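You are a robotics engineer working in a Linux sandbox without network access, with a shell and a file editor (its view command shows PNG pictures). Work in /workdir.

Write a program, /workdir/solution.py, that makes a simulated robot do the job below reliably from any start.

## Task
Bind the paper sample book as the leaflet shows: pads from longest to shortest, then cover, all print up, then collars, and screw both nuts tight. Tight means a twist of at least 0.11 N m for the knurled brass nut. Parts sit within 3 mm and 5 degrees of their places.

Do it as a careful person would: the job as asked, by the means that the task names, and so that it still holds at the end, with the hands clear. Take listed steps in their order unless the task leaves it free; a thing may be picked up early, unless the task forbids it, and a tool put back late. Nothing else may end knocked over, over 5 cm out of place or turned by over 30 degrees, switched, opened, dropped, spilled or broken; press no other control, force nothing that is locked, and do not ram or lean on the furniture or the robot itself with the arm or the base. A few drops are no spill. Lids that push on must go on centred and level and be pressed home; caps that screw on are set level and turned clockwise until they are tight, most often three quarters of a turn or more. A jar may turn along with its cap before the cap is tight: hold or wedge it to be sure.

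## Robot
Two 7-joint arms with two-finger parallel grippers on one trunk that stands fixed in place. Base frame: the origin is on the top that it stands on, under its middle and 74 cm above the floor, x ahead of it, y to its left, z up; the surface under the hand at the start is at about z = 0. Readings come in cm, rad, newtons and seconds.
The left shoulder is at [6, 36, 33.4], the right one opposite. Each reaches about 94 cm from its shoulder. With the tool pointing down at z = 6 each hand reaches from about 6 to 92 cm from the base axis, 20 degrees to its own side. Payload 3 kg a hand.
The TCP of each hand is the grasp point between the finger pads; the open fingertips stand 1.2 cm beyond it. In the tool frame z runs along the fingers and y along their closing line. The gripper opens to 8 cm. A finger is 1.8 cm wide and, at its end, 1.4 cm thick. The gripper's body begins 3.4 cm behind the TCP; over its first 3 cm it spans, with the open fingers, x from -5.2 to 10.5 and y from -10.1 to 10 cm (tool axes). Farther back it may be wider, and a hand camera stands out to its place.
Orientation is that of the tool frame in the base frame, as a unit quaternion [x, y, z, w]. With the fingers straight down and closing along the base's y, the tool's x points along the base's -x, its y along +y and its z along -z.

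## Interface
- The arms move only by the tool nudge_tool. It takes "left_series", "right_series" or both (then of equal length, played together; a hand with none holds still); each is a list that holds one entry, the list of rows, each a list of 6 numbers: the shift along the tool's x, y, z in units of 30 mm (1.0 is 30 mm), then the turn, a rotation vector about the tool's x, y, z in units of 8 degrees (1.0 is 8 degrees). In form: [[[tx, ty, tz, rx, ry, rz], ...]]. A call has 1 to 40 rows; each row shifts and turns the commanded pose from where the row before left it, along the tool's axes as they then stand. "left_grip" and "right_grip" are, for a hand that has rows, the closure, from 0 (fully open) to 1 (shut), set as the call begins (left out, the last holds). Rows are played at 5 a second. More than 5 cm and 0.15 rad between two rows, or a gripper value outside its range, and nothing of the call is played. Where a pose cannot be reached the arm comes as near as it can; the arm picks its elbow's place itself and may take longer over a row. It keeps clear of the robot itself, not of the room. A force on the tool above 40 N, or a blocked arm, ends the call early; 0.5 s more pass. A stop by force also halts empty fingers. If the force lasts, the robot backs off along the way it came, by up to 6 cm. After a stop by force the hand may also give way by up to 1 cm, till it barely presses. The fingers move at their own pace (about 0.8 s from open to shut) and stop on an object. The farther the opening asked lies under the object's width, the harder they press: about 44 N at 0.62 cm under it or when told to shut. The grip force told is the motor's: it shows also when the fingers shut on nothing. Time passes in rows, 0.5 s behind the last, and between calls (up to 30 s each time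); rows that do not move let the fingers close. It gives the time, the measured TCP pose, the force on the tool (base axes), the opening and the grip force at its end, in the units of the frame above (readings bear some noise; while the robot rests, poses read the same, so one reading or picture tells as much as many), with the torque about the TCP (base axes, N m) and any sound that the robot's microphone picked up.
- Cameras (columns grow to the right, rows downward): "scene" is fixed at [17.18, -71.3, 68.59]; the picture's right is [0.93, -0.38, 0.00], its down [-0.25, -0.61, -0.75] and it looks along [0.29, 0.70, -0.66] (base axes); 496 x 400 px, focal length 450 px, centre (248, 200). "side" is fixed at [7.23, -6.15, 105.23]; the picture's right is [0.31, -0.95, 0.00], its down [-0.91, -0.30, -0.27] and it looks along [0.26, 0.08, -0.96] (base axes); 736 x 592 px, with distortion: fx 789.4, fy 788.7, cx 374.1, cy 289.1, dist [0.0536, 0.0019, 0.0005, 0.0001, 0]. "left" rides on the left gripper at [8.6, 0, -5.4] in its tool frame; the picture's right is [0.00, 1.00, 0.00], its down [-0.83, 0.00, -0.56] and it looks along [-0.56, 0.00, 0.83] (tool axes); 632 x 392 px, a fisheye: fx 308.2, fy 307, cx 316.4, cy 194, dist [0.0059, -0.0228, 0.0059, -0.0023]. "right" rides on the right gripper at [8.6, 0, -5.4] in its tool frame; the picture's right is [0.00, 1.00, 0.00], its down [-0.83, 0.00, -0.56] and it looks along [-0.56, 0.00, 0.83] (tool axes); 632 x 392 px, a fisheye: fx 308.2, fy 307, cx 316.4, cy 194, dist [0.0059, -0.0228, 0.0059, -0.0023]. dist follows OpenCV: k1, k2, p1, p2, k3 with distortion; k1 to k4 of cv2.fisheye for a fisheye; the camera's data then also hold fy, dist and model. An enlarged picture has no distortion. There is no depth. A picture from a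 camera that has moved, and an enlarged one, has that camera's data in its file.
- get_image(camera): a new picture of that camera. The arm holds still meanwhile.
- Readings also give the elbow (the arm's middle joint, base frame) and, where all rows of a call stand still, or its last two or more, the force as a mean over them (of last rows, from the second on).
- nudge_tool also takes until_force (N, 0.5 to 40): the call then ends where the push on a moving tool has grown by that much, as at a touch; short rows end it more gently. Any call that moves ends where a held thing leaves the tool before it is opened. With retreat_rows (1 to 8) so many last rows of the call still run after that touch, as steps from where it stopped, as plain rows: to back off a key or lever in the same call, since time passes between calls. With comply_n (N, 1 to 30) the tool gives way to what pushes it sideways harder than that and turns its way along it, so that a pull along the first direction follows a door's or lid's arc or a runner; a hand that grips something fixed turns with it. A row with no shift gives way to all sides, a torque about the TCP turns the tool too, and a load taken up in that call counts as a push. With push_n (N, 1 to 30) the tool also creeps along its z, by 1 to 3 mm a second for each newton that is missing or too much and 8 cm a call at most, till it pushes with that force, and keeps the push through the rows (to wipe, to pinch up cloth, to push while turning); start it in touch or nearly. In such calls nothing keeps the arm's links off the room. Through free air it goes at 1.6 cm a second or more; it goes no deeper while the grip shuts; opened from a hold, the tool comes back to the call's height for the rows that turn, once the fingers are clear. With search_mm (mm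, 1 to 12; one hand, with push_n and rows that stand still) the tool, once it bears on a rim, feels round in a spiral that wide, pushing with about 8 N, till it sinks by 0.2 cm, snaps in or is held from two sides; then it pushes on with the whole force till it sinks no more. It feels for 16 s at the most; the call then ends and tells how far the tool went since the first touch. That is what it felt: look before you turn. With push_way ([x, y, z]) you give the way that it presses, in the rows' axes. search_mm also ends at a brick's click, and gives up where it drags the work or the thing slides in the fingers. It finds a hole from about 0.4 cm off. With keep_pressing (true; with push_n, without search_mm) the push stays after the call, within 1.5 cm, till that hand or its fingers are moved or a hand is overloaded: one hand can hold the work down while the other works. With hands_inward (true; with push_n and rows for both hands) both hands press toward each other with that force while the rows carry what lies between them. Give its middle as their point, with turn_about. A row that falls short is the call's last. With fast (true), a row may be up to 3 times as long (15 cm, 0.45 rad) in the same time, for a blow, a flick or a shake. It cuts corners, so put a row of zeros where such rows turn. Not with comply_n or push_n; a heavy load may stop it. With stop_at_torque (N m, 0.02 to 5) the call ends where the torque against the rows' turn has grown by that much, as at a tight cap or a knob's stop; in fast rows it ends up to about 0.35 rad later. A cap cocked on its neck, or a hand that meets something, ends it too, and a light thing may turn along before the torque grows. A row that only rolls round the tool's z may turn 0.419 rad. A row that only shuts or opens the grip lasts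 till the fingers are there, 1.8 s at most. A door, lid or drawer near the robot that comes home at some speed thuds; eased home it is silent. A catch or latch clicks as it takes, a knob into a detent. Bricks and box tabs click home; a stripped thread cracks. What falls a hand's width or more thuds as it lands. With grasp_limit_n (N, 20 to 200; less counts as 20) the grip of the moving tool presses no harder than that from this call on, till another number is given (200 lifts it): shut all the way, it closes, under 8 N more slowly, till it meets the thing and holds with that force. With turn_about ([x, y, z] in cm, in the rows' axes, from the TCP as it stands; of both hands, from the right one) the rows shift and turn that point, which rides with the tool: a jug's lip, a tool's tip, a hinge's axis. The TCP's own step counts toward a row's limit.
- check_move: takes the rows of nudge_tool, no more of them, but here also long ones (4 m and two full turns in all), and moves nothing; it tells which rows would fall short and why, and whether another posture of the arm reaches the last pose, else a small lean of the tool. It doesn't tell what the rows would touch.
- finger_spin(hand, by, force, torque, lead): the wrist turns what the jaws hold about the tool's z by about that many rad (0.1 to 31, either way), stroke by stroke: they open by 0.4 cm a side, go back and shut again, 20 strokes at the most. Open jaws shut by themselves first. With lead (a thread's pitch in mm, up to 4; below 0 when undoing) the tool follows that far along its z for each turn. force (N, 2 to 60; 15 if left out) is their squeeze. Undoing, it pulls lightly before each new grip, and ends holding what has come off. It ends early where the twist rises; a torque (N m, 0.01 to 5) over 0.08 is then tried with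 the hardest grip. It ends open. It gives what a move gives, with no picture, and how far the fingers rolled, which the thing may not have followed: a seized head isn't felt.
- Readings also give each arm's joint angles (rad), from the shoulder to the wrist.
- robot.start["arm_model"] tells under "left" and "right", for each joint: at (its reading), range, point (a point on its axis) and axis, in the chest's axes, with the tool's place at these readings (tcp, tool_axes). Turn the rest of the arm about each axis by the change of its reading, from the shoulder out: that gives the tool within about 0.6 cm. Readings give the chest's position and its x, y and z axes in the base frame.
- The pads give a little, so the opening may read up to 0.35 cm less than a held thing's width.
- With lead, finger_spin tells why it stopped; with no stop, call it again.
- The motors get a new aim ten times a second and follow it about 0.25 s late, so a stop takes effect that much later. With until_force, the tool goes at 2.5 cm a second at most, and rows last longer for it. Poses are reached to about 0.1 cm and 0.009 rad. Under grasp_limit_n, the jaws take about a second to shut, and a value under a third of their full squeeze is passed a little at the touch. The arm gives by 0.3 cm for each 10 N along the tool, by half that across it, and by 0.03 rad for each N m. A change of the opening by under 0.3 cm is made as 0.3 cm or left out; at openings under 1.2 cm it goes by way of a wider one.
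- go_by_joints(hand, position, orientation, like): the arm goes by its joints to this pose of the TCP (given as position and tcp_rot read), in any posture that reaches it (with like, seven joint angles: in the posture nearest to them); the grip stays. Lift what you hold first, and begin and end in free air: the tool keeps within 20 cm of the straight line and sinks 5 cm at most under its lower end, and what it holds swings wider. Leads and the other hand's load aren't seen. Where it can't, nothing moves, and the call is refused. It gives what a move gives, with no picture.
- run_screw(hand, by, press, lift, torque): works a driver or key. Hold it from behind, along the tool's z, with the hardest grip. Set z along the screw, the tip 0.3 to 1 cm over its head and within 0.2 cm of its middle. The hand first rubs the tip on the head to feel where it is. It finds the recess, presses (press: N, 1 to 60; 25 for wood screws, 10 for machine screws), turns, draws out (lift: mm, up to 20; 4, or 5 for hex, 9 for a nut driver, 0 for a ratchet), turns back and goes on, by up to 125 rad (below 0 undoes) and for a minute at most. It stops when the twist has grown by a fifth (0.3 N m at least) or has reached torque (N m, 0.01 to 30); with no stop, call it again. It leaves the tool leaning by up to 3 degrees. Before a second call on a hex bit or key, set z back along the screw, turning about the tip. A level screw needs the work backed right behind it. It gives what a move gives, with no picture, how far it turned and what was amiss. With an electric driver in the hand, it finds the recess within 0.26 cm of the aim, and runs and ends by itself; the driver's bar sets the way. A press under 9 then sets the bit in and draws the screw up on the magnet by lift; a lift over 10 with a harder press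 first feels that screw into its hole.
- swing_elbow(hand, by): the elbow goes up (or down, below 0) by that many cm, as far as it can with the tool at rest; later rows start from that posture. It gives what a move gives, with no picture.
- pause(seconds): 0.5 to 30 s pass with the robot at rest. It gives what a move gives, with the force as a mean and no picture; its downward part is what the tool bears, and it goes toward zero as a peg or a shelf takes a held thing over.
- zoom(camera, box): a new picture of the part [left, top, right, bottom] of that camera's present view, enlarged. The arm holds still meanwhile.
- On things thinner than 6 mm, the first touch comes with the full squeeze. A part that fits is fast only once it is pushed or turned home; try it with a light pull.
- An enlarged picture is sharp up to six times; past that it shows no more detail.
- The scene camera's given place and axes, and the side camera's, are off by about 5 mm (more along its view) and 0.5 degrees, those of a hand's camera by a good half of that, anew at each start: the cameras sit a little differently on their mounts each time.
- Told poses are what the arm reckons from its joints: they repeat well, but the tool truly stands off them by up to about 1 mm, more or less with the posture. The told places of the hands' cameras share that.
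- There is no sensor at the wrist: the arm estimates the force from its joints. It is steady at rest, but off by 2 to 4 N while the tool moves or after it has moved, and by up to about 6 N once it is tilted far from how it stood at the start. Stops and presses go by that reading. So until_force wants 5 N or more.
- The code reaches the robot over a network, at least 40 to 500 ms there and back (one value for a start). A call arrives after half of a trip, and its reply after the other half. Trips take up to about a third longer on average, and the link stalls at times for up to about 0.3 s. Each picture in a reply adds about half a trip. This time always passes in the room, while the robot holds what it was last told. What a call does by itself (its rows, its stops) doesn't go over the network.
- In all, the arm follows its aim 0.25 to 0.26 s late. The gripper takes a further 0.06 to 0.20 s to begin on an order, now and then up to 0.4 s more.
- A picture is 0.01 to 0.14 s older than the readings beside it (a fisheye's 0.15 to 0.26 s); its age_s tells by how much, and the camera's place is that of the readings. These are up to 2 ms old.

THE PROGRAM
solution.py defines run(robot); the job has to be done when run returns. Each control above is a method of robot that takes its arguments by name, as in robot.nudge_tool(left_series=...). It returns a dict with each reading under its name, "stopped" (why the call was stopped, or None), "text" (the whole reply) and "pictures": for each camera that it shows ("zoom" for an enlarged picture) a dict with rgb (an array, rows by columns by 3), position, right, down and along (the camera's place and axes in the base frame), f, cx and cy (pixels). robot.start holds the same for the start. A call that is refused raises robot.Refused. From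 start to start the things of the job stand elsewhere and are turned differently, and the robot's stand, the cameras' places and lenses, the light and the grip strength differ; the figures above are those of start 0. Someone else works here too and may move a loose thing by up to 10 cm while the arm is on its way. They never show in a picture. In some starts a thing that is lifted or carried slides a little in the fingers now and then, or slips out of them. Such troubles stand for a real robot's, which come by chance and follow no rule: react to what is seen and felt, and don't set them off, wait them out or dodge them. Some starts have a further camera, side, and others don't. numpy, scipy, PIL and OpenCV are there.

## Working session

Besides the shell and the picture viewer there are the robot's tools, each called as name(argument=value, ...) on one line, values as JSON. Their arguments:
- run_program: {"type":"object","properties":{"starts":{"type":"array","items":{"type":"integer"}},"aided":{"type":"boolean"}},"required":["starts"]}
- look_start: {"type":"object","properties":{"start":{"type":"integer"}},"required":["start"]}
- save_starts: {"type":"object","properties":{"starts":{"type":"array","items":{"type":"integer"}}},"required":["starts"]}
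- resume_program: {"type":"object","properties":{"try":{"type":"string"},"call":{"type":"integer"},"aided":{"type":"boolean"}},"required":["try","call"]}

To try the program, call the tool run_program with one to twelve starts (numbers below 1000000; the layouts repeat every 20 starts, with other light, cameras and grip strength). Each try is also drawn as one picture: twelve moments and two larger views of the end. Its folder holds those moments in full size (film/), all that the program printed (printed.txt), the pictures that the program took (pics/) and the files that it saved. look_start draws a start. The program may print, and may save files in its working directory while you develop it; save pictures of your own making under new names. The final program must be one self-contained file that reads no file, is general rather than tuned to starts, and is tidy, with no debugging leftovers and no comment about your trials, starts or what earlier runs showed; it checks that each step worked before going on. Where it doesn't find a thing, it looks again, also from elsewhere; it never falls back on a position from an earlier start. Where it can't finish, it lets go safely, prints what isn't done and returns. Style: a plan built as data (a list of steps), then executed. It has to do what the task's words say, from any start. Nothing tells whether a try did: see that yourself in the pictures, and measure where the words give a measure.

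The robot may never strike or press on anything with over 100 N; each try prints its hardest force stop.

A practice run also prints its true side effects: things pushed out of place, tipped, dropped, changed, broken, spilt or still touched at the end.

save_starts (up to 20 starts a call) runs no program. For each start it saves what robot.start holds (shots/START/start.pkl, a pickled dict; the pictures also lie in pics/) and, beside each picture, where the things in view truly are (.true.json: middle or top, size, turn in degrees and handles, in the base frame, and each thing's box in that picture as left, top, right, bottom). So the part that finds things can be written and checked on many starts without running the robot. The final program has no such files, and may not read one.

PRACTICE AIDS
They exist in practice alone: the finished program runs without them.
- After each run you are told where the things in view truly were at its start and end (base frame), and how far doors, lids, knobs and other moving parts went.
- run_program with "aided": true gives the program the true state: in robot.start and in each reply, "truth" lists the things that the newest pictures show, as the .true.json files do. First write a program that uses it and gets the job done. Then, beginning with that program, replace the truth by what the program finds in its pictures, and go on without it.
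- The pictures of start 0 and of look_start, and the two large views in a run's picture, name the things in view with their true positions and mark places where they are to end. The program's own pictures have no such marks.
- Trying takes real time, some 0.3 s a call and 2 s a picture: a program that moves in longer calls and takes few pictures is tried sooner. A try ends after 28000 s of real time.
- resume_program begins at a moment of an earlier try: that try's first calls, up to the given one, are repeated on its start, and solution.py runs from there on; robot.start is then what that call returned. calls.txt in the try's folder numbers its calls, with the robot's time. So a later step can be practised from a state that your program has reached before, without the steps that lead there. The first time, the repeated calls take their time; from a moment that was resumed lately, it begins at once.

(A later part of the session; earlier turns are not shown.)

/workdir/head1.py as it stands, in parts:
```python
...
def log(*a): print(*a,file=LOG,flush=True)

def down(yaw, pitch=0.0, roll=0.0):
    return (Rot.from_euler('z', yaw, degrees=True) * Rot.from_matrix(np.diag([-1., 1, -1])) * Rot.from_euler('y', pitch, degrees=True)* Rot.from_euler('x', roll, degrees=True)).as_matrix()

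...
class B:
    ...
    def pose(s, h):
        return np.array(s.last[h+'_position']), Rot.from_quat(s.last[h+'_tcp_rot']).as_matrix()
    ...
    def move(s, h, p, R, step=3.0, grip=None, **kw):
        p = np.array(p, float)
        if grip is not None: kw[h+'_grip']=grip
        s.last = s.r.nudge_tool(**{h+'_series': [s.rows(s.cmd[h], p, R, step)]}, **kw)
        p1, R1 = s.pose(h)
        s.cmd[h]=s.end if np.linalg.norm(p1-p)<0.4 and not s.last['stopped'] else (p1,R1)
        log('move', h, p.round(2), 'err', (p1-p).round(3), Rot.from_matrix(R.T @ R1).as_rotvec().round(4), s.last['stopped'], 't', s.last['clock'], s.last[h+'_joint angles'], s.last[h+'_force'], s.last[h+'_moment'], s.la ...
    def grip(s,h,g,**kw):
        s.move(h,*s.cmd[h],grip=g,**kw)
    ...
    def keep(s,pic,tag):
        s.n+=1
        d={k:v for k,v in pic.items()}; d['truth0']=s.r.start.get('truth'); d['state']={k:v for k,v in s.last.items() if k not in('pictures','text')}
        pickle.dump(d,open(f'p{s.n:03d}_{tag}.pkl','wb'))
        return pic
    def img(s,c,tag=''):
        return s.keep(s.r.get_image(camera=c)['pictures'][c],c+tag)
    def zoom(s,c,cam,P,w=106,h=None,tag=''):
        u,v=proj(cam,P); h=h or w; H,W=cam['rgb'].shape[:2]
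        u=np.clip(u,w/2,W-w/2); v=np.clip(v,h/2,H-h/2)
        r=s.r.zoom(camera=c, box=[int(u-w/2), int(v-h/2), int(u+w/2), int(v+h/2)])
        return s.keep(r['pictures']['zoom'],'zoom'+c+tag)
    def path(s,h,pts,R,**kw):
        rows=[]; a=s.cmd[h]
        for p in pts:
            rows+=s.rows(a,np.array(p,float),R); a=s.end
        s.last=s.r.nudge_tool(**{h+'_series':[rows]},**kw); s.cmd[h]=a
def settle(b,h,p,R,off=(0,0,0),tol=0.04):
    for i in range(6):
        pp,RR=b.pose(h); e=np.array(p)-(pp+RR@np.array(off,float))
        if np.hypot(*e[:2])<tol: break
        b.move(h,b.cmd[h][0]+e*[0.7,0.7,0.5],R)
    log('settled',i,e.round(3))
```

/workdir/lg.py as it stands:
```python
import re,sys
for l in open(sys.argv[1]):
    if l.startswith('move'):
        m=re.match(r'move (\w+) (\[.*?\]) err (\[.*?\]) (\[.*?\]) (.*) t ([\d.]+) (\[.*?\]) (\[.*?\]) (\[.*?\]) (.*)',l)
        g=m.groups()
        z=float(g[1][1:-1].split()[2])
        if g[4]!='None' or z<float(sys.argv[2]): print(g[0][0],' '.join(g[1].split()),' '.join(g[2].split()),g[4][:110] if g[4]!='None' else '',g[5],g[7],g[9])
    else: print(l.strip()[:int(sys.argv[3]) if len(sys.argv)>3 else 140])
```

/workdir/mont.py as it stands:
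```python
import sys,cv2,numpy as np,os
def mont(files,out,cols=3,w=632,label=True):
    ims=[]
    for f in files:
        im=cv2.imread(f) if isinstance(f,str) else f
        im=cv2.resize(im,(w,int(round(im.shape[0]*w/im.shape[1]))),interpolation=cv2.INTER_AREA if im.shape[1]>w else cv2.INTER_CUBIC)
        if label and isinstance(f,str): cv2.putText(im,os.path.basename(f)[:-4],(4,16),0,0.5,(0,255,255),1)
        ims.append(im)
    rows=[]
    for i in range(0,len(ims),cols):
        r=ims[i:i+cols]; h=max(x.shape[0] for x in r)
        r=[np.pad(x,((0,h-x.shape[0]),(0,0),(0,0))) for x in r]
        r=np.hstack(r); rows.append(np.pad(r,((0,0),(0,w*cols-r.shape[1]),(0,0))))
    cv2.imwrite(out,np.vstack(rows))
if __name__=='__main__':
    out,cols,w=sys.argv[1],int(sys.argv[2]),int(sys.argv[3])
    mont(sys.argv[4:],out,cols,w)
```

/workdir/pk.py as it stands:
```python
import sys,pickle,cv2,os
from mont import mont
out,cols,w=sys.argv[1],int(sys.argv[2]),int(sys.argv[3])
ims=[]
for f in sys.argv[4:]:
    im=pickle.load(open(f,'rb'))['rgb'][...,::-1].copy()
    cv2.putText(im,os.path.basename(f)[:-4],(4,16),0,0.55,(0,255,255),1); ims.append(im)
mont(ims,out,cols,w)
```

View /workdir/v/m.png

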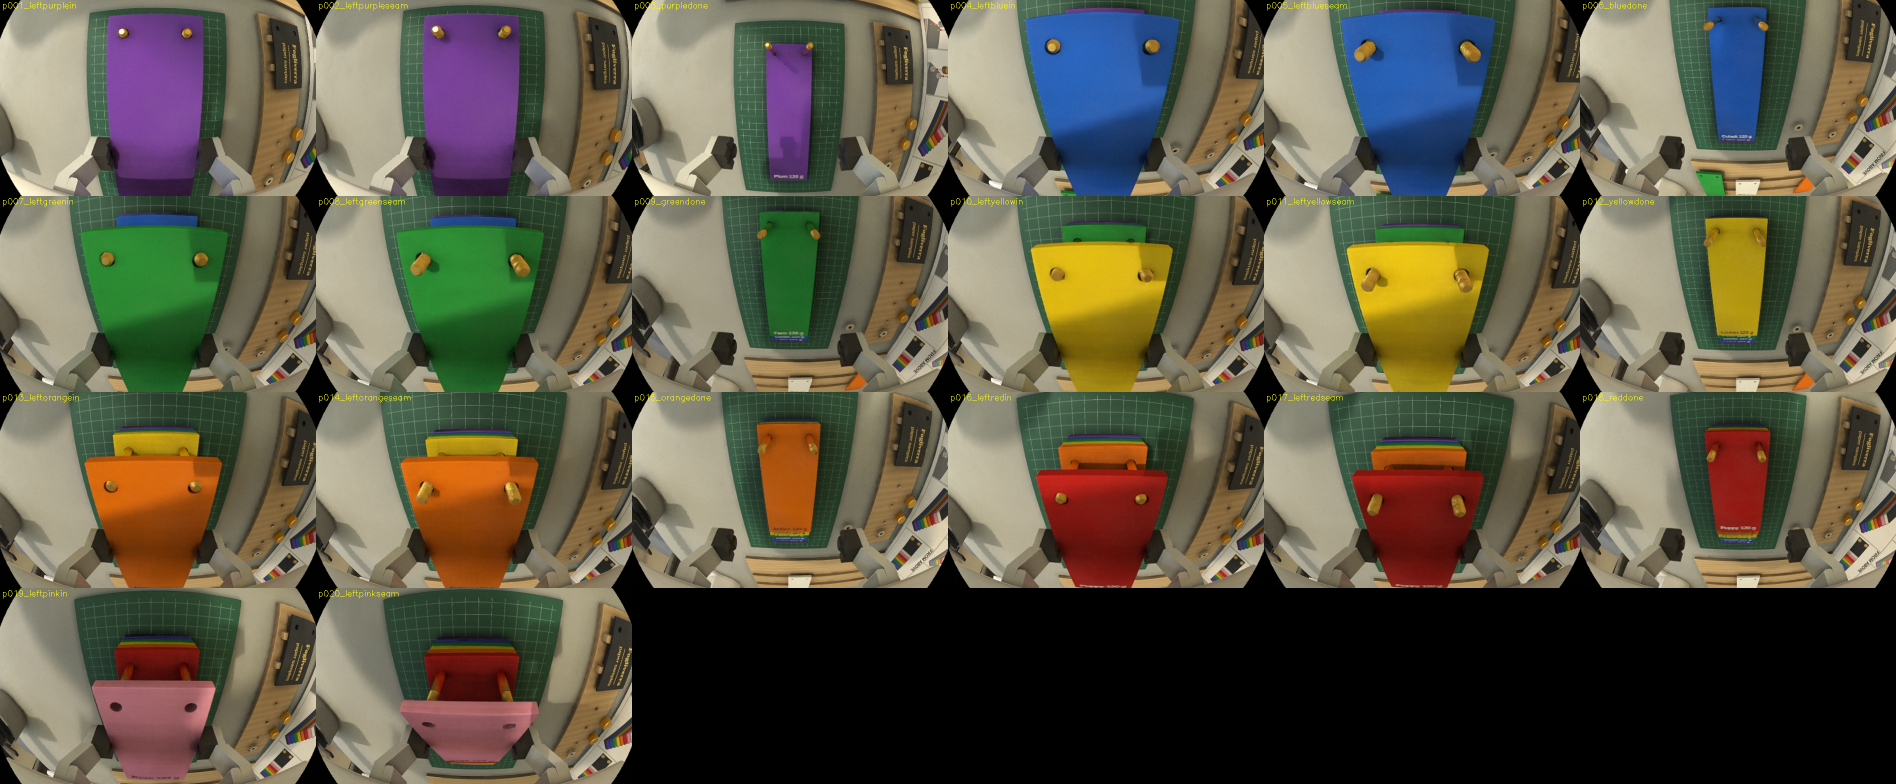

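```bash
cd /workdir && tail -8 runs/017_start0/calls.txt; tail -7 runs/017_start0/log.txt | cut -c1-150
cat head1.py > solution.py && cat >> solution.py <<'EOF'
def pick(b,h,c,ztcp,R,opening=7.0,top=11,force=35,back=0):
    b.move(h,[c[0],c[1]+back,top],R,grip=1-opening/8)
    b.move(h,[c[0],c[1],ztcp+1.8],R)
    b.move(h,[c[0],c[1],ztcp],R,step=0.3,until_force=8)
    b.grip(h,1,grasp_limit_n=force)
    g=b.pose(h)
    b.move(h,[c[0],c[1],ztcp+1.8],R,step=1)
    if b.last['stopped']: return None
    b.move(h,[c[0],c[1]+back,top],R,step=2)
    return None if b.last['stopped'] else g
def truth(b,n,cam='left'):
    r=b.r.get_image(camera=cam); b.keep(r['pictures'][cam],n[:4]); t=[t for t in r['truth'] if n in t['name']]; log('truth',[(x['centre'],x['yaw']) for x in t]); return t
def thread(b,L,zs,name):
    p=b.cmd['left'][0].copy()
    for d in [(0,0),(0,0.15),(0,-0.15),(0.15,0),(-0.15,0),(.15,.15),(-.15,.15),(.15,-.15),(-.15,-.15)]:
        q=p+[*d,0]; b.move('left',q,L)
        b.move('left',q-[0,0,0.85],L,step=0.08,until_force=5)
        if not b.last['stopped']: break
        b.move('left',q,L)
    log('took',d)
    b.img('left',name+'in')
    q=q-[0,0,1.35]; b.move('left',q,L,step=0.2,until_force=6)
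    b.path('left',[q+[0,0.13*np.sin(k*np.pi/4),-0.018*k] for k in range(1,29)],L)
    q[2]=zs+1.4
    b.move('left',q,L,step=0.3,until_force=8)
    b.grip('left',0.1)
    q[2]=12; b.move('left',q,L)
def run(robot):
    b=B(robot); L=down(-90); b.cmd['left']=(b.cmd['left'][0],L)
    thread(b,L,4.3,'pink'); zs=4.9
    for name,P,ln,th,yaw in [('white',[32.2,-26.5,1.9],9.8,.6,-90),('cover',[45.5,11.7,1.8],8.4,.3,-86)]:
        bk=truth(b,'back')[0]; P=np.array(P); Rg=down(yaw)
        G=pick(b,'left',P,2.5,Rg)
        a=np.radians(yaw+180)
        H=P+(ln/2-1.2)*np.array([np.cos(a),np.sin(a),0]); H[2]=1.6
        off=G[1].T@(H-G[0]); off[1]=0
        c=np.array(bk['centre']); a=np.radians(bk['yaw']+180); tip=c+8.8*np.array([np.cos(a),np.sin(a),0]); tip[2]=7.9
        b.move('left',tip-L@off+[0,0,2.5],L)
        b.move('left',tip-L@off,L)
        settle(b,'left',tip,L,off=off)
        thread(b,L,zs,name); zs+=th
    truth(b,'back')
    b.move('left',[35,5,14],down(0))
    truth(b,'back')
EOF
```

```text
142 232.1 s nudge_tool
143 232.8 s nudge_tool
144 233.6 s nudge_tool
145 235.1 s nudge_tool
146 235.2 s get_image
147 242.4 s nudge_tool
148 242.5 s get_image
149 243.5 s nudge_tool
move left [38.  31.5 11. ] err [0.03  0.005 0.05 ] [-0.0014  0.0014  0.0028] None t 229.7 [-0.63, -0.188, 0.901, 2.95, 0.449, 0.34, -1.737] [1.0, 0.2,
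move left [29.5   7.07 10.27] err [-0.05  -0.019  0.095] [-0.0014 -0.0014  0.0028] None t 232.1 [-0.726, -0.148, 1.719, 2.796, 0.435, 0.353, -0.988] [
move left [29.5   7.07  8.77] err [ 0.02  -0.029  0.025] [-0.0014 -0.0014  0.0028] None t 232.8 [-0.997, -0.208, 2.025, 2.773, 0.602, 0.33, -1.11] [0.
move left [29.48  7.09  8.76] err [ 0.025 -0.045  0.043] [-0.0014 -0.0014  0.0028] None t 233.6 [-0.993, -0.206, 2.023, 2.775, 0.6, 0.33, -1.108] [0.1
settled 1 [-0.011  0.03  -0.03 ]
move left [29.48  7.08  7.41] err [-0.027  0.026  0.853] [-0.0014 -0.0014  0.0028] stopped in row 5 (left hand): the force on the tool changed by as m
move left [29.48  7.08  5.7 ] err [ 0.063 -0.134  1.38 ] [0.0028 0.     0.0014] stopped in row 2 (left hand): the force on the tool changed by as much
```

resume_program(try="017_start0", call=144, aided=true)

```text
start 0: the program ran to its end; ended at 384 s after 123 calls; force stops 1, the hardest at 43 N; side effects: none; picture: runs/018_start0/film.png
truly, at the start (base frame, cm): back board with posts middle [29.5, 2.0, 3.9], turned -90.0 degrees; purple paper pad middle [32.2, 30.5, 1.9], turned -90.0 degrees; blue paper pad middle [40.8, -26.5, 1.9], turned -90.0 degrees; green paper pad middle [23.6, -26.5, 1.9], turned -90.0 degrees; yellow paper pad middle [49.4, 30.5, 1.9], turned -90.0 degrees; orange paper pad middle [49.4, -26.5, 1.9], turned -90.0 degrees; red paper pad middle [23.6, 30.5, 1.9], turned -90.0 degrees; pink paper pad middle [40.8, 30.5, 1.9], turned -90.0 degrees; white paper pad middle [32.2, -26.5, 1.9], turned -90.0 degrees; front cover middle [45.5, 11.7, 1.8], turned -86.0 degrees; steel collar middle [46.7, -6.5, 1.2], turned -113.0 degrees; steel collar middle [39.5, -5.0, 0.4], turned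 124.0 degrees; knurled brass nut middle [49.3, -2.6, 1.5], turned -127.0 degrees; knurled brass nut middle [49.9, 1.1, 1.5], turned 22.0 degrees; sample book leaflet middle [62.6, 2.0, 13.3], turned -90.0 degrees; left pad board middle [36.5, 30.5, 0.8], turned -90.0 degrees
truly, at the end (base frame, cm): back board with posts middle [29.5, 1.7, 3.9], turned -90.0 degrees; purple paper pad middle [29.5, 2.0, 1.0], turned -90.0 degrees; blue paper pad middle [29.6, 2.6, 1.6], turned -90.0 degrees; green paper pad middle [29.5, 3.3, 2.2], turned -90.0 degrees; yellow paper pad middle [29.5, 4.0, 2.8], turned -90.0 degrees; orange paper pad middle [29.5, 4.8, 3.4], turned -90.0 degrees; red paper pad middle [29.6, 5.4, 4.0], turned -90.0 degrees; pink paper pad middle [29.5, 4.4, 4.6], turned -90.0 degrees; white paper pad middle [29.6, 5.3, 5.2], turned -90.0 degrees; front cover middle [41.1, 10.4, 1.3], turned -83.0 degrees; steel collar middle [46.7, -6.5, 1.2], turned -113.0 degrees; steel collar middle [39.5, -5.0, 0.4], turned 124.0 degrees; knurled brass nut middle [49.3, -2.6, 1.5], turned -127.0 degrees; knurled brass nut middle [49.9, 1.1, 1.5], turned 22.0 degrees; green work mat middle [29.5, 2.0, 0.2], turned -90.0 degrees; cover board middle [46.1, 3.2, 0.8], turned -86.0 degrees
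```

```bash
cd /workdir && python3 lg.py runs/018_start0/log.txt 0 110;  python3 pk.py v/m.png 4 400 runs/018_start0/p0*.pkl; tail -2 runs/018_start0/calls.txt
```

```text
l [29.52 7.02 7.95] [-0.03 0.05 0.33] stopped in row 9 (left hand): the force on the tool changed by as much as was asked; the commanded pose now li 236.8 [0.5, 3.1, 0.1] 5.5 33.2 
l [29.52 7.17 7.95] [-0.02 0.03 0.32] stopped in row 9 (left hand): the force on the tool changed by as much as was asked; the commanded pose now li 240.8 [-0.6, 0.5, -1.2] 5.5 33.5 
l [29.52 6.87 7.95] [-0.02 -0.1 0.28] stopped in row 8 (left hand): the force on the tool changed by as much as was asked; the commanded pose now li 244.6 [0.6, 2.6, 0.7] 5.5 33.6 
l [29.67 7.02 7.95] [0. 0.1 0.25] stopped in row 10 (left hand): the force on the tool changed by as much as was asked; the commanded pose now l 248.8 [-0.3, 1.3, 0.6] 5.5 32.5 
l [29.37 7.02 7.95] [ 0.07 -0.01 0.23] stopped in row 10 (left hand): the force on the tool changed by as much as was asked; the commanded pose now l 253.1 [-1.0, 1.3, 0.8] 5.5 33.5 
l [29.67 7.17 7.95] [-0.11 -0.06 0.27] stopped in row 9 (left hand): the force on the tool changed by as much as was asked; the commanded pose now li 257.0 [0.2, 1.4, 0.2] 5.5 33.3 
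l [29.37 7.17 7.95] [0.12 0.02 0.13] stopped in row 11 (left hand): the force on the tool changed by as much as was asked; the commanded pose now l 261.7 [0.6, 0.9, 1.3] 5.5 33.4 
l [29.67 6.87 7.95] [-0.04 0.03 0.16] stopped in row 11 (left hand): the force on the tool changed by as much as was asked; the commanded pose now l 266.0 [-0.5, 1.2, 1.2] 5.5 33.2 
l [29.37 6.87 7.95] [0.03 0. 0.15] stopped in row 11 (left hand): the force on the tool changed by as much as was asked; the commanded pose now l 270.4 [-0.3, 1.2, 0.5] 5.5 33.4 
took (-0.15, -0.15)
l [29.37 6.87 7.45] [-0.06 0.04 0.66] stopped in row 5 (left hand): the force on the tool changed by as much as was asked; the commanded pose now li 272.9 [-0.8, 2.0, -0.2] 5.5 33.1 
l [29.37 6.87 5.7 ] [ 0.06 -0.12 1.43] stopped in row 2 (left hand): the force on the tool changed by as much as was asked; the commanded pose now li 280.1 [-0.7, 0.9, 0.0] 5.54 33.4 
truth [([29.5, 1.7, 3.9], -90.0)]
settled 3 [-0.026 -0.005 -0.035]
l [29.39 6.85 7.96] [ 0.026 -0.005 0.719] stopped in row 4 (left hand): the force on the tool changed by as much as was asked; the commanded pose now li 301.0 [0.4, 0.0, 3.1] 5.5 31.9 
l [29.39 7. 7.96] [-0.024 0.065 0.769] stopped in row 3 (left hand): the force on the tool changed by as much as was asked; the commanded pose now li 303.8 [-1.2, 0.4, -0.7] 5.5 31.8 
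l [29.39 6.7 7.96] [-0.054 -0.015 0.639] stopped in row 5 (left hand): the force on the tool changed by as much as was asked; the commanded pose now li 306.9 [0.5, 2.0, 0.9] 5.5 31.3 
l [29.54 6.85 7.96] [0.016 0.085 0.719] stopped in row 4 (left hand): the force on the tool changed by as much as was asked; the commanded pose now li 310.0 [-1.8, 1.6, 1.1] 5.5 31.7 
l [29.24 6.85 7.96] [-0.044 -0.005 0.699] stopped in row 3 (left hand): the force on the tool changed by as much as was asked; the commanded pose now li 312.8 [-0.4, 0.8, 0.2] 5.5 31.0 
l [29.54 7. 7.96] [ 0.056 -0.065 0.699] stopped in row 4 (left hand): the force on the tool changed by as much as was asked; the commanded pose now li 315.8 [-1.9, 0.9, 0.8] 5.5 31.5 
l [29.24 7. 7.96] [-0.004 -0.035 0.689] stopped in row 4 (left hand): the force on the tool changed by as much as was asked; the commanded pose now li 318.8 [-1.6, -0.4, 1.5] 5.5 31.4 
l [29.54 6.7 7.96] [-0.064 -0.005 0.639] stopped in row 5 (left hand): the force on the tool changed by as much as was asked; the commanded pose now li 322.0 [-1.4, 1.0, 0.9] 5.5 31.5 
l [29.24 6.7 7.96] [0.026 0.095 0.649] stopped in row 5 (left hand): the force on the tool changed by as much as was asked; the commanded pose now li 325.1 [-0.5, 0.0, 1.6] 5.5 31.7 
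took (-0.15, -0.15)
l [29.24 6.7 7.46] [-0.004 0.025 1.159] stopped in row 3 (left hand): the force on the tool changed by as much as was asked; the commanded pose now li 327.2 [-0.9, 0.8, -0.7] 5.5 31.4 
l [29.24 6.7 6.3 ] [ 0.036 -0.105 1.05 ] stopped in row 3 (left hand): the force on the tool changed by as much as was asked; the commanded pose now li 334.5 [-0.3, -0.1, 3.9] 5.5 31.8 
truth [([29.5, 1.7, 3.9], -90.0)]
l [29.5 7.53 11.31] [ 7.56 2.097 -0.26 ] stopped in row 4 (left hand): the held thing left the tool; the commanded pose is now the measured one 347.8 [-1.3, 0.0, 0.0] 1.56 0.1 
settled 0 [-0.021 -0.017 -0.04 ]
l [29.5 7.53 7.96] [ 0.025 -0.013 0.754] stopped in row 4 (left hand): the force on the tool changed by as much as was asked; the commanded pose now li 351.2 [-0.2, 0.8, 1.6] 0.0 0.1 
l [29.5 7.68 7.96] [ 0.005 -0.053 0.774] stopped in row 3 (left hand): the force on the tool changed by as much as was asked; the commanded pose now li 354.0 [-0.6, 0.0, 0.8] 0.0 0.1 
l [29.5 7.38 7.96] [0.055 0.057 0.724] stopped in row 4 (left hand): the force on the tool changed by as much as was asked; the commanded pose now li 357.0 [-0.7, 1.3, 0.1] 0.0 0.0 
l [29.65 7.53 7.96] [-0.065 -0.013 0.744] stopped in row 3 (left hand): the force on the tool changed by as much as was asked; the commanded pose now li 359.8 [-2.9, 0.8, 1.3] 0.0 0.1 
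l [29.35 7.53 7.96] [ 0.055 -0.003 0.754] stopped in row 3 (left hand): the force on the tool changed by as much as was asked; the commanded pose now li 362.6 [0.2, 0.4, -0.4] 0.0 0.5 
l [29.65 7.68 7.96] [-0.115 -0.023 0.794] stopped in row 3 (left hand): the force on the tool changed by as much as was asked; the commanded pose now li 365.3 [-0.4, 2.0, 1.3] 0.0 0.1 
l [29.35 7.68 7.96] [0.075 0.057 0.824] stopped in row 2 (left hand): the force on the tool changed by as much as was asked; the commanded pose now li 368.0 [-0.4, 0.1, -0.5] 0.0 0.0 
l [29.65 7.38 7.96] [ 0.035 -0.053 0.684] stopped in row 4 (left hand): the force on the tool changed by as much as was asked; the commanded pose now li 371.1 [-2.1, 1.9, 1.4] 0.0 0.1 
l [29.35 7.38 7.96] [-0.035 -0.043 0.694] stopped in row 4 (left hand): the force on the tool changed by as much as was asked; the commanded pose now li 374.1 [0.0, 0.2, 0.9] 0.0 0.1 
took (-0.15, -0.15)
l [29.35 7.38 7.46] [0.005 0.057 1.234] stopped in row 2 (left hand): the force on the tool changed by as much as was asked; the commanded pose now li 376.3 [-0.7, 1.3, 1.5] 0.0 0.0 
truth [([29.5, 1.7, 3.9], -90.0)]
truth [([29.5, 1.7, 3.9], -90.0)]
266 384.1 s nudge_tool
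267 384.1 s get_image
```

View /workdir/v/m.png

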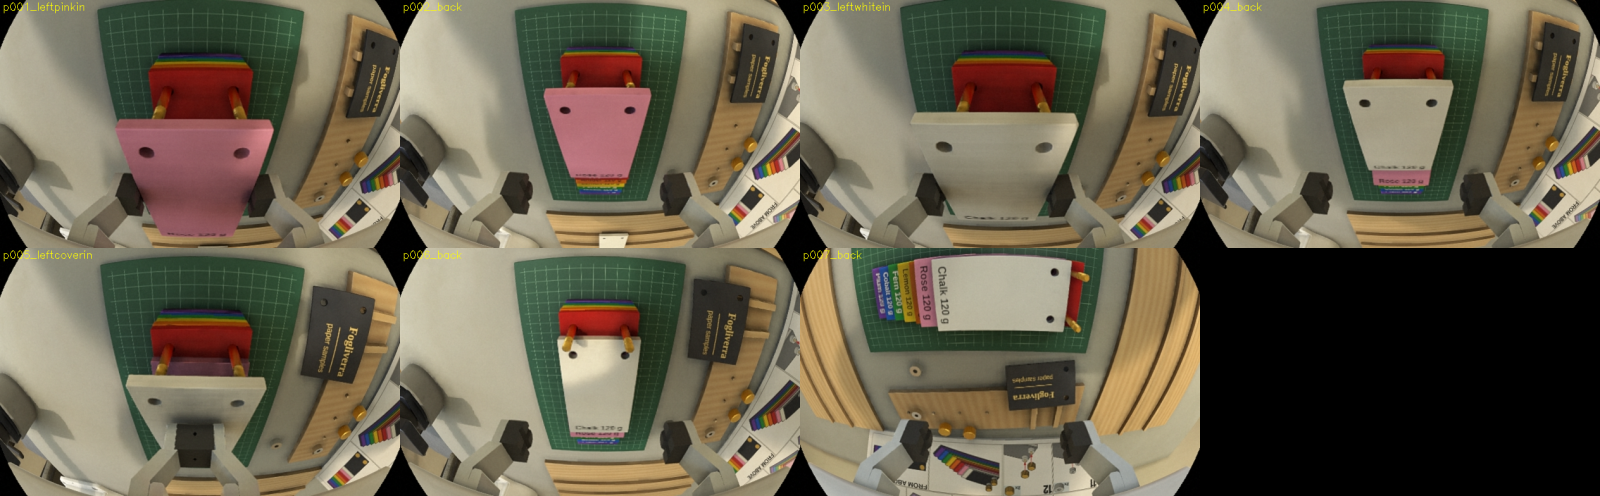

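```bash
cd /workdir
cat head1.py > solution.py && cat >> solution.py <<'EOF'
def tx(b): 
    t=b.last['text']; log('   TEXT',' | '.join(l for l in t.split('\n') if not l.startswith(('right','chest','left_elbow','clock'))))
def run(robot):
    b=B(robot); R=down(0); b.cmd['left']=(b.cmd['left'][0],R)
    b.move('left',[38,5,22],R)
    b.last=robot.go_by_joints(hand='left',position=[38,5,22],orientation=[0,1,0,0],like=[0.45,-0.2,0.35,2.6,0.1,0.7,0.8]); tx(b)
    b.cmd['left']=b.pose('left')
    b.move('left',[49.3,-2.6,6],R,grip=1-2.6/8)
    b.move('left',[49.3,-2.6,3.8],R)
    settle(b,'left',[49.3,-2.6,3.8],R)
    p=b.cmd['left'][0]*[1,1,0]
    b.move('left',p+[0,0,2.35],R,step=0.2,until_force=6)
    b.grip('left',1,grasp_limit_n=30)
    b.move('left',p+[0,0,11],R,step=1.5)
    c=b.img('left','held'); b.zoom('left',c,b.pose('left')[0]-[0,0,0.8],120)
    T=[27.7,10.5,9.5]
    b.move('left',[T[0],T[1],11],R)
    b.move('left',T,R); settle(b,'left',T,R)
    c=b.img('left','over'); b.zoom('left',c,b.pose('left')[0]-[0,0,1.2],120)
    p=b.cmd['left'][0].copy()
    b.move('left',p-[0,0,1.4],R,step=0.06,until_force=5); tx(b)
    c=b.img('left','touch'); b.zoom('left',c,b.pose('left')[0]-[0,0,1.2],120)
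    b.last=robot.nudge_tool(left_series=[[[0]*6]*5],push_n=4); tx(b)
    c=b.img('left','push'); b.zoom('left',c,b.pose('left')[0]-[0,0,1.2],120)
    for i in range(3):
        b.last=robot.finger_spin(hand='left',by=6.3,force=15,lead=0.8,torque=0.15); tx(b)
        c=b.img('left','spin'); b.zoom('left',c,b.pose('left')[0]-[0,0,1.2],120)
        r=robot.get_image(camera='left'); log([(t['centre'],t['yaw'],t['tilt'],t['foot_top_z']) for t in r['truth'] if 'nut' in t['name'] or 'back' in t['name']])
EOF
```

```text
(no output)
```

resume_program(try="018_start0", call=267, aided=true)

```text
start 0: the program ran to its end; ended at 436 s after 41 calls; force stops 1, the hardest at 45 N; side effects: none; picture: runs/019_start0/film.png
truly, at the start (base frame, cm): back board with posts middle [29.5, 2.0, 3.9], turned -90.0 degrees; purple paper pad middle [32.2, 30.5, 1.9], turned -90.0 degrees; blue paper pad middle [40.8, -26.5, 1.9], turned -90.0 degrees; green paper pad middle [23.6, -26.5, 1.9], turned -90.0 degrees; yellow paper pad middle [49.4, 30.5, 1.9], turned -90.0 degrees; orange paper pad middle [49.4, -26.5, 1.9], turned -90.0 degrees; red paper pad middle [23.6, 30.5, 1.9], turned -90.0 degrees; pink paper pad middle [40.8, 30.5, 1.9], turned -90.0 degrees; white paper pad middle [32.2, -26.5, 1.9], turned -90.0 degrees; front cover middle [45.5, 11.7, 1.8], turned -86.0 degrees; steel collar middle [46.7, -6.5, 1.2], turned -113.0 degrees; steel collar middle [39.5, -5.0, 0.4], turned 124.0 degrees; knurled brass nut middle [49.3, -2.6, 1.5], turned -127.0 degrees; knurled brass nut middle [49.9, 1.1, 1.5], turned 22.0 degrees; sample book leaflet middle [62.6, 2.0, 13.3], turned -90.0 degrees; left pad board middle [36.5, 30.5, 0.8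], turned -90.0 degrees
truly, at the end (base frame, cm): back board with posts middle [29.6, 3.2, 3.9], turned -105.0 degrees; purple paper pad middle [29.7, 3.4, 1.0], turned -105.0 degrees; blue paper pad middle [29.9, 4.0, 1.6], turned -104.0 degrees; green paper pad middle [30.1, 4.7, 2.2], turned -104.0 degrees; yellow paper pad middle [30.3, 5.4, 2.8], turned -104.0 degrees; orange paper pad middle [30.6, 6.1, 3.4], turned -103.0 degrees; red paper pad middle [30.7, 6.7, 4.0], turned -103.0 degrees; pink paper pad middle [30.9, 5.9, 4.6], turned -106.0 degrees; white paper pad middle [31.9, 7.5, 6.6], turned -89.0 degrees; front cover middle [45.5, 11.7, 1.8], turned -86.0 degrees; steel collar middle [46.7, -6.5, 1.2], turned -113.0 degrees; steel collar middle [39.5, -5.0, 0.4], turned 124.0 degrees; knurled brass nut middle [49.2, -2.4, 1.5], turned -134.0 degrees; knurled brass nut middle [49.9, 1.1, 1.5], turned 22.0 degrees; green work mat middle [29.5, 2.0, 0.2], turned -90.0 degrees; cover board middle [46.1, 3.2, 0.8], turned -86.0 degrees
```

```bash
cd /workdir && python3 lg.py runs/019_start0/log.txt 12 900;  python3 pk.py v/m.png 4 400 runs/019_start0/p0*zoom*.pkl; cat runs/019_start0/calls.txt | tail -24 | tr '\n' ';'
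```

```text
TEXT left_position: [38.03, 4.99, 22.05] | left_tcp_rot: [0.002, 1.0, 0.0, 0.002] | left_force: [-0.1, 1.3, 0.0] | left_moment: [-0.22, 0.0, 0.02] | left_opening: 7.18 | left_gripper_force: 0.1 | left_joint angles: [0.475, -0.14, 0.298, 2.545, 0.058, 0.728, 0.724] | stops so far: 1, the hardest at 45 N
l [49.3 -2.6 6. ] [-0.06 0.01 -0.14]  404.5 [-1.7, 2.0, 0.3] 2.57 0.0 
l [49.3 -2.6 3.8] [-0.09 0.05 -0.06]  405.3 [-0.7, 0.3, 0.0] 2.57 0.0 
l [49.36 -2.63 3.83] [-0.094 0.063 -0.108]  406.1 [-1.3, 0.7, 0.0] 2.57 0.0 
l [49.38 -2.66 3.87] [-0.112 0.089 -0.148]  406.9 [-1.3, 0.6, 0.0] 2.57 0.1 
l [49.4 -2.68 3.91] [-0.042 0.099 -0.088]  407.6 [-0.7, 1.1, -0.9] 2.57 0.0 
l [49.36 -2.69 3.9 ] [-0.029 0.112 -0.078]  408.4 [-0.5, 1.4, -0.7] 2.57 0.1 
settled 4 [-0.03 -0.02 -0.02]
l [49.36 -2.69 2.35] [-0.021 0.028 1.23 ] stopped in row 4 (left hand): the force on the tool changed by as much as was asked; the commanded pose now li 409.9 [0.3, 2.0, -0.9] 2.57 0.0 
l [49.34 -2.66 3.58] [-0.05 0.02 0.02]  411.4 [-1.1, 0.9, 0.1] 0.0 33.9 
l [49.36 -2.69 11. ] [-0.071 0.068 0.04 ]  413.0 [-0.6, 1.0, -1.3] 0.0 34.1 
l [27.7 10.5 11. ] [-0.06 0.05 0.05]  415.7 [-0.3, 1.2, -0.9] 0.0 33.6 
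l [27.7 10.5 9.5] [-0.05 0. 0.03]  416.5 [-0.6, 1.6, 0.8] 0.0 33.6 
l [27.73 10.5 9.48] [-0.084 -0. 0.065]  417.2 [-0.6, 1.5, 0.6] 0.0 33.2 
l [27.76 10.5 9.45] [-0.114 -0. 0.095]  418.0 [-0.7, 1.6, 0.6] 0.0 34.0 
l [27.79 10.5 9.42] [0.016 0.05 0.025]  418.8 [0.8, 1.3, 0.7] 0.0 33.7 
l [27.71 10.47 9.44] [-0.052 0.015 0.015]  419.6 [1.5, 1.1, 0.6] 0.0 33.7 
l [27.74 10.47 9.47] [-0.077 0.006 -0.01 ]  420.4 [1.6, 1.1, 0.6] 0.0 33.7 
l [27.77 10.48 9.49] [-0.097 0.006 0.05 ]  421.2 [0.2, 2.9, -0.1] 0.0 34.0 
settled 5 [0.04 0.02 0.04]
l [27.77 10.48 8.09] [-0.069 0.02 0. ]  426.8 [-0.3, 0.4, 0.2] 0.0 34.2 
TEXT left_position: [27.7, 10.5, 8.09] | left_tcp_rot: [-0.001, 1.0, 0.0, -0.002] | left_force: [-0.3, 0.4, 0.2] | left_moment: [0.05, -0.15, 0.05] | left_opening: 0.0 | left_gripper_force: 34.2 | left_joint angles: [0.501, 0.026, 0.353, 2.916, -0.035, 0.204, 0.89] | left joints allow a turn about the tool's z of: [4.538, -1.222] | stops so far: 1, the hardest at 45 N
TEXT left_position: [27.73, 10.49, 7.56] | left_tcp_rot: [-0.001, 1.0, 0.0, -0.001] | left_force: [-1.0, 0.7, 0.5] | left_mean force: [-0.53, 0.57, 0.29] | left_moment: [-0.11, -0.14, -0.07] | left_opening: 0.0 | left_gripper_force: 33.9 | left_joint angles: [0.503, 0.051, 0.339, 2.913, -0.084, 0.183, 0.925] | left joints allow a turn about the tool's z of: [5.411, -1.222] | stops so far: 1, the hardest at 45 N
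TEXT left_position: [27.73, 10.49, 7.56] | left_tcp_rot: [-0.001, 1.0, 0.0, -0.001] | left_force: [-1.0, 0.7, 0.5] | left_mean force: [-0.98, 0.74, 0.53] | left_moment: [-0.11, -0.14, -0.07] | left_opening: 0.0 | left_gripper_force: 34.2 | left_joint angles: [0.503, 0.051, 0.339, 2.913, -0.084, 0.183, 0.925] | stops so far: 1, the hardest at 45 N | fingers rolled: 0.0 | strokes: 0 | stopped: the jaws are shut, and hold nothing
[([29.6, 3.2, 3.9], -105.0, 0, [0.3, 7.5]), ([49.2, -2.4, 1.5], -134.0, 0, [0.8, 2.3]), ([49.9, 1.1, 1.5], 22.0, 0, [0.8, 2.3])]
TEXT left_position: [27.72, 10.49, 7.56] | left_tcp_rot: [-0.001, 1.0, 0.0, -0.002] | left_force: [-1.0, 0.7, 0.5] | left_mean force: [-1.0, 0.73, 0.55] | left_moment: [-0.11, -0.13, -0.07] | left_opening: 0.0 | left_gripper_force: 34.2 | left_joint angles: [0.503, 0.051, 0.339, 2.913, -0.084, 0.183, 0.925] | stops so far: 1, the hardest at 45 N | fingers rolled: 0.0 | strokes: 0 | stopped: the jaws are shut, and hold nothing
[([29.6, 3.2, 3.9], -105.0, 0, [0.3, 7.5]), ([49.2, -2.4, 1.5], -134.0, 0, [0.8, 2.3]), ([49.9, 1.1, 1.5], 22.0, 0, [0.8, 2.3])]
TEXT left_position: [27.72, 10.49, 7.56] | left_tcp_rot: [-0.001, 1.0, 0.0, -0.001] | left_force: [-0.9, 0.7, 0.5] | left_mean force: [-1.0, 0.71, 0.57] | left_moment: [-0.11, -0.13, -0.07] | left_opening: 0.0 | left_gripper_force: 34.0 | left_joint angles: [0.503, 0.051, 0.339, 2.913, -0.084, 0.183, 0.925] | stops so far: 1, the hardest at 45 N | fingers rolled: 0.0 | strokes: 0 | stopped: the jaws are shut, and hold nothing
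[([29.6, 3.2, 3.9], -105.0, 0, [0.3, 7.5]), ([49.2, -2.4, 1.5], -134.0, 0, [0.8, 2.3]), ([49.9, 1.1, 1.5], 22.0, 0, [0.8, 2.3])]
285 418.8 s nudge_tool;286 419.6 s nudge_tool;287 420.4 s nudge_tool;288 421.2 s nudge_tool;289 421.2 s get_image;290 421.4 s zoom;291 426.8 s nudge_tool;292 426.9 s get_image;293 427.1 s zoom;294 428.7 s nudge_tool;295 428.8 s get_image;296 428.9 s zoom;297 431.0 s finger_spin;298 431.1 s get_image;299 431.2 s zoom;300 431.4 s get_image;301 433.5 s finger_spin;302 433.6 s get_image;303 433.7 s zoom;304 433.9 s get_image;305 436.0 s finger_spin;306 436.1 s get_image;307 436.2 s zoom;308 436.3 s get_image;
```

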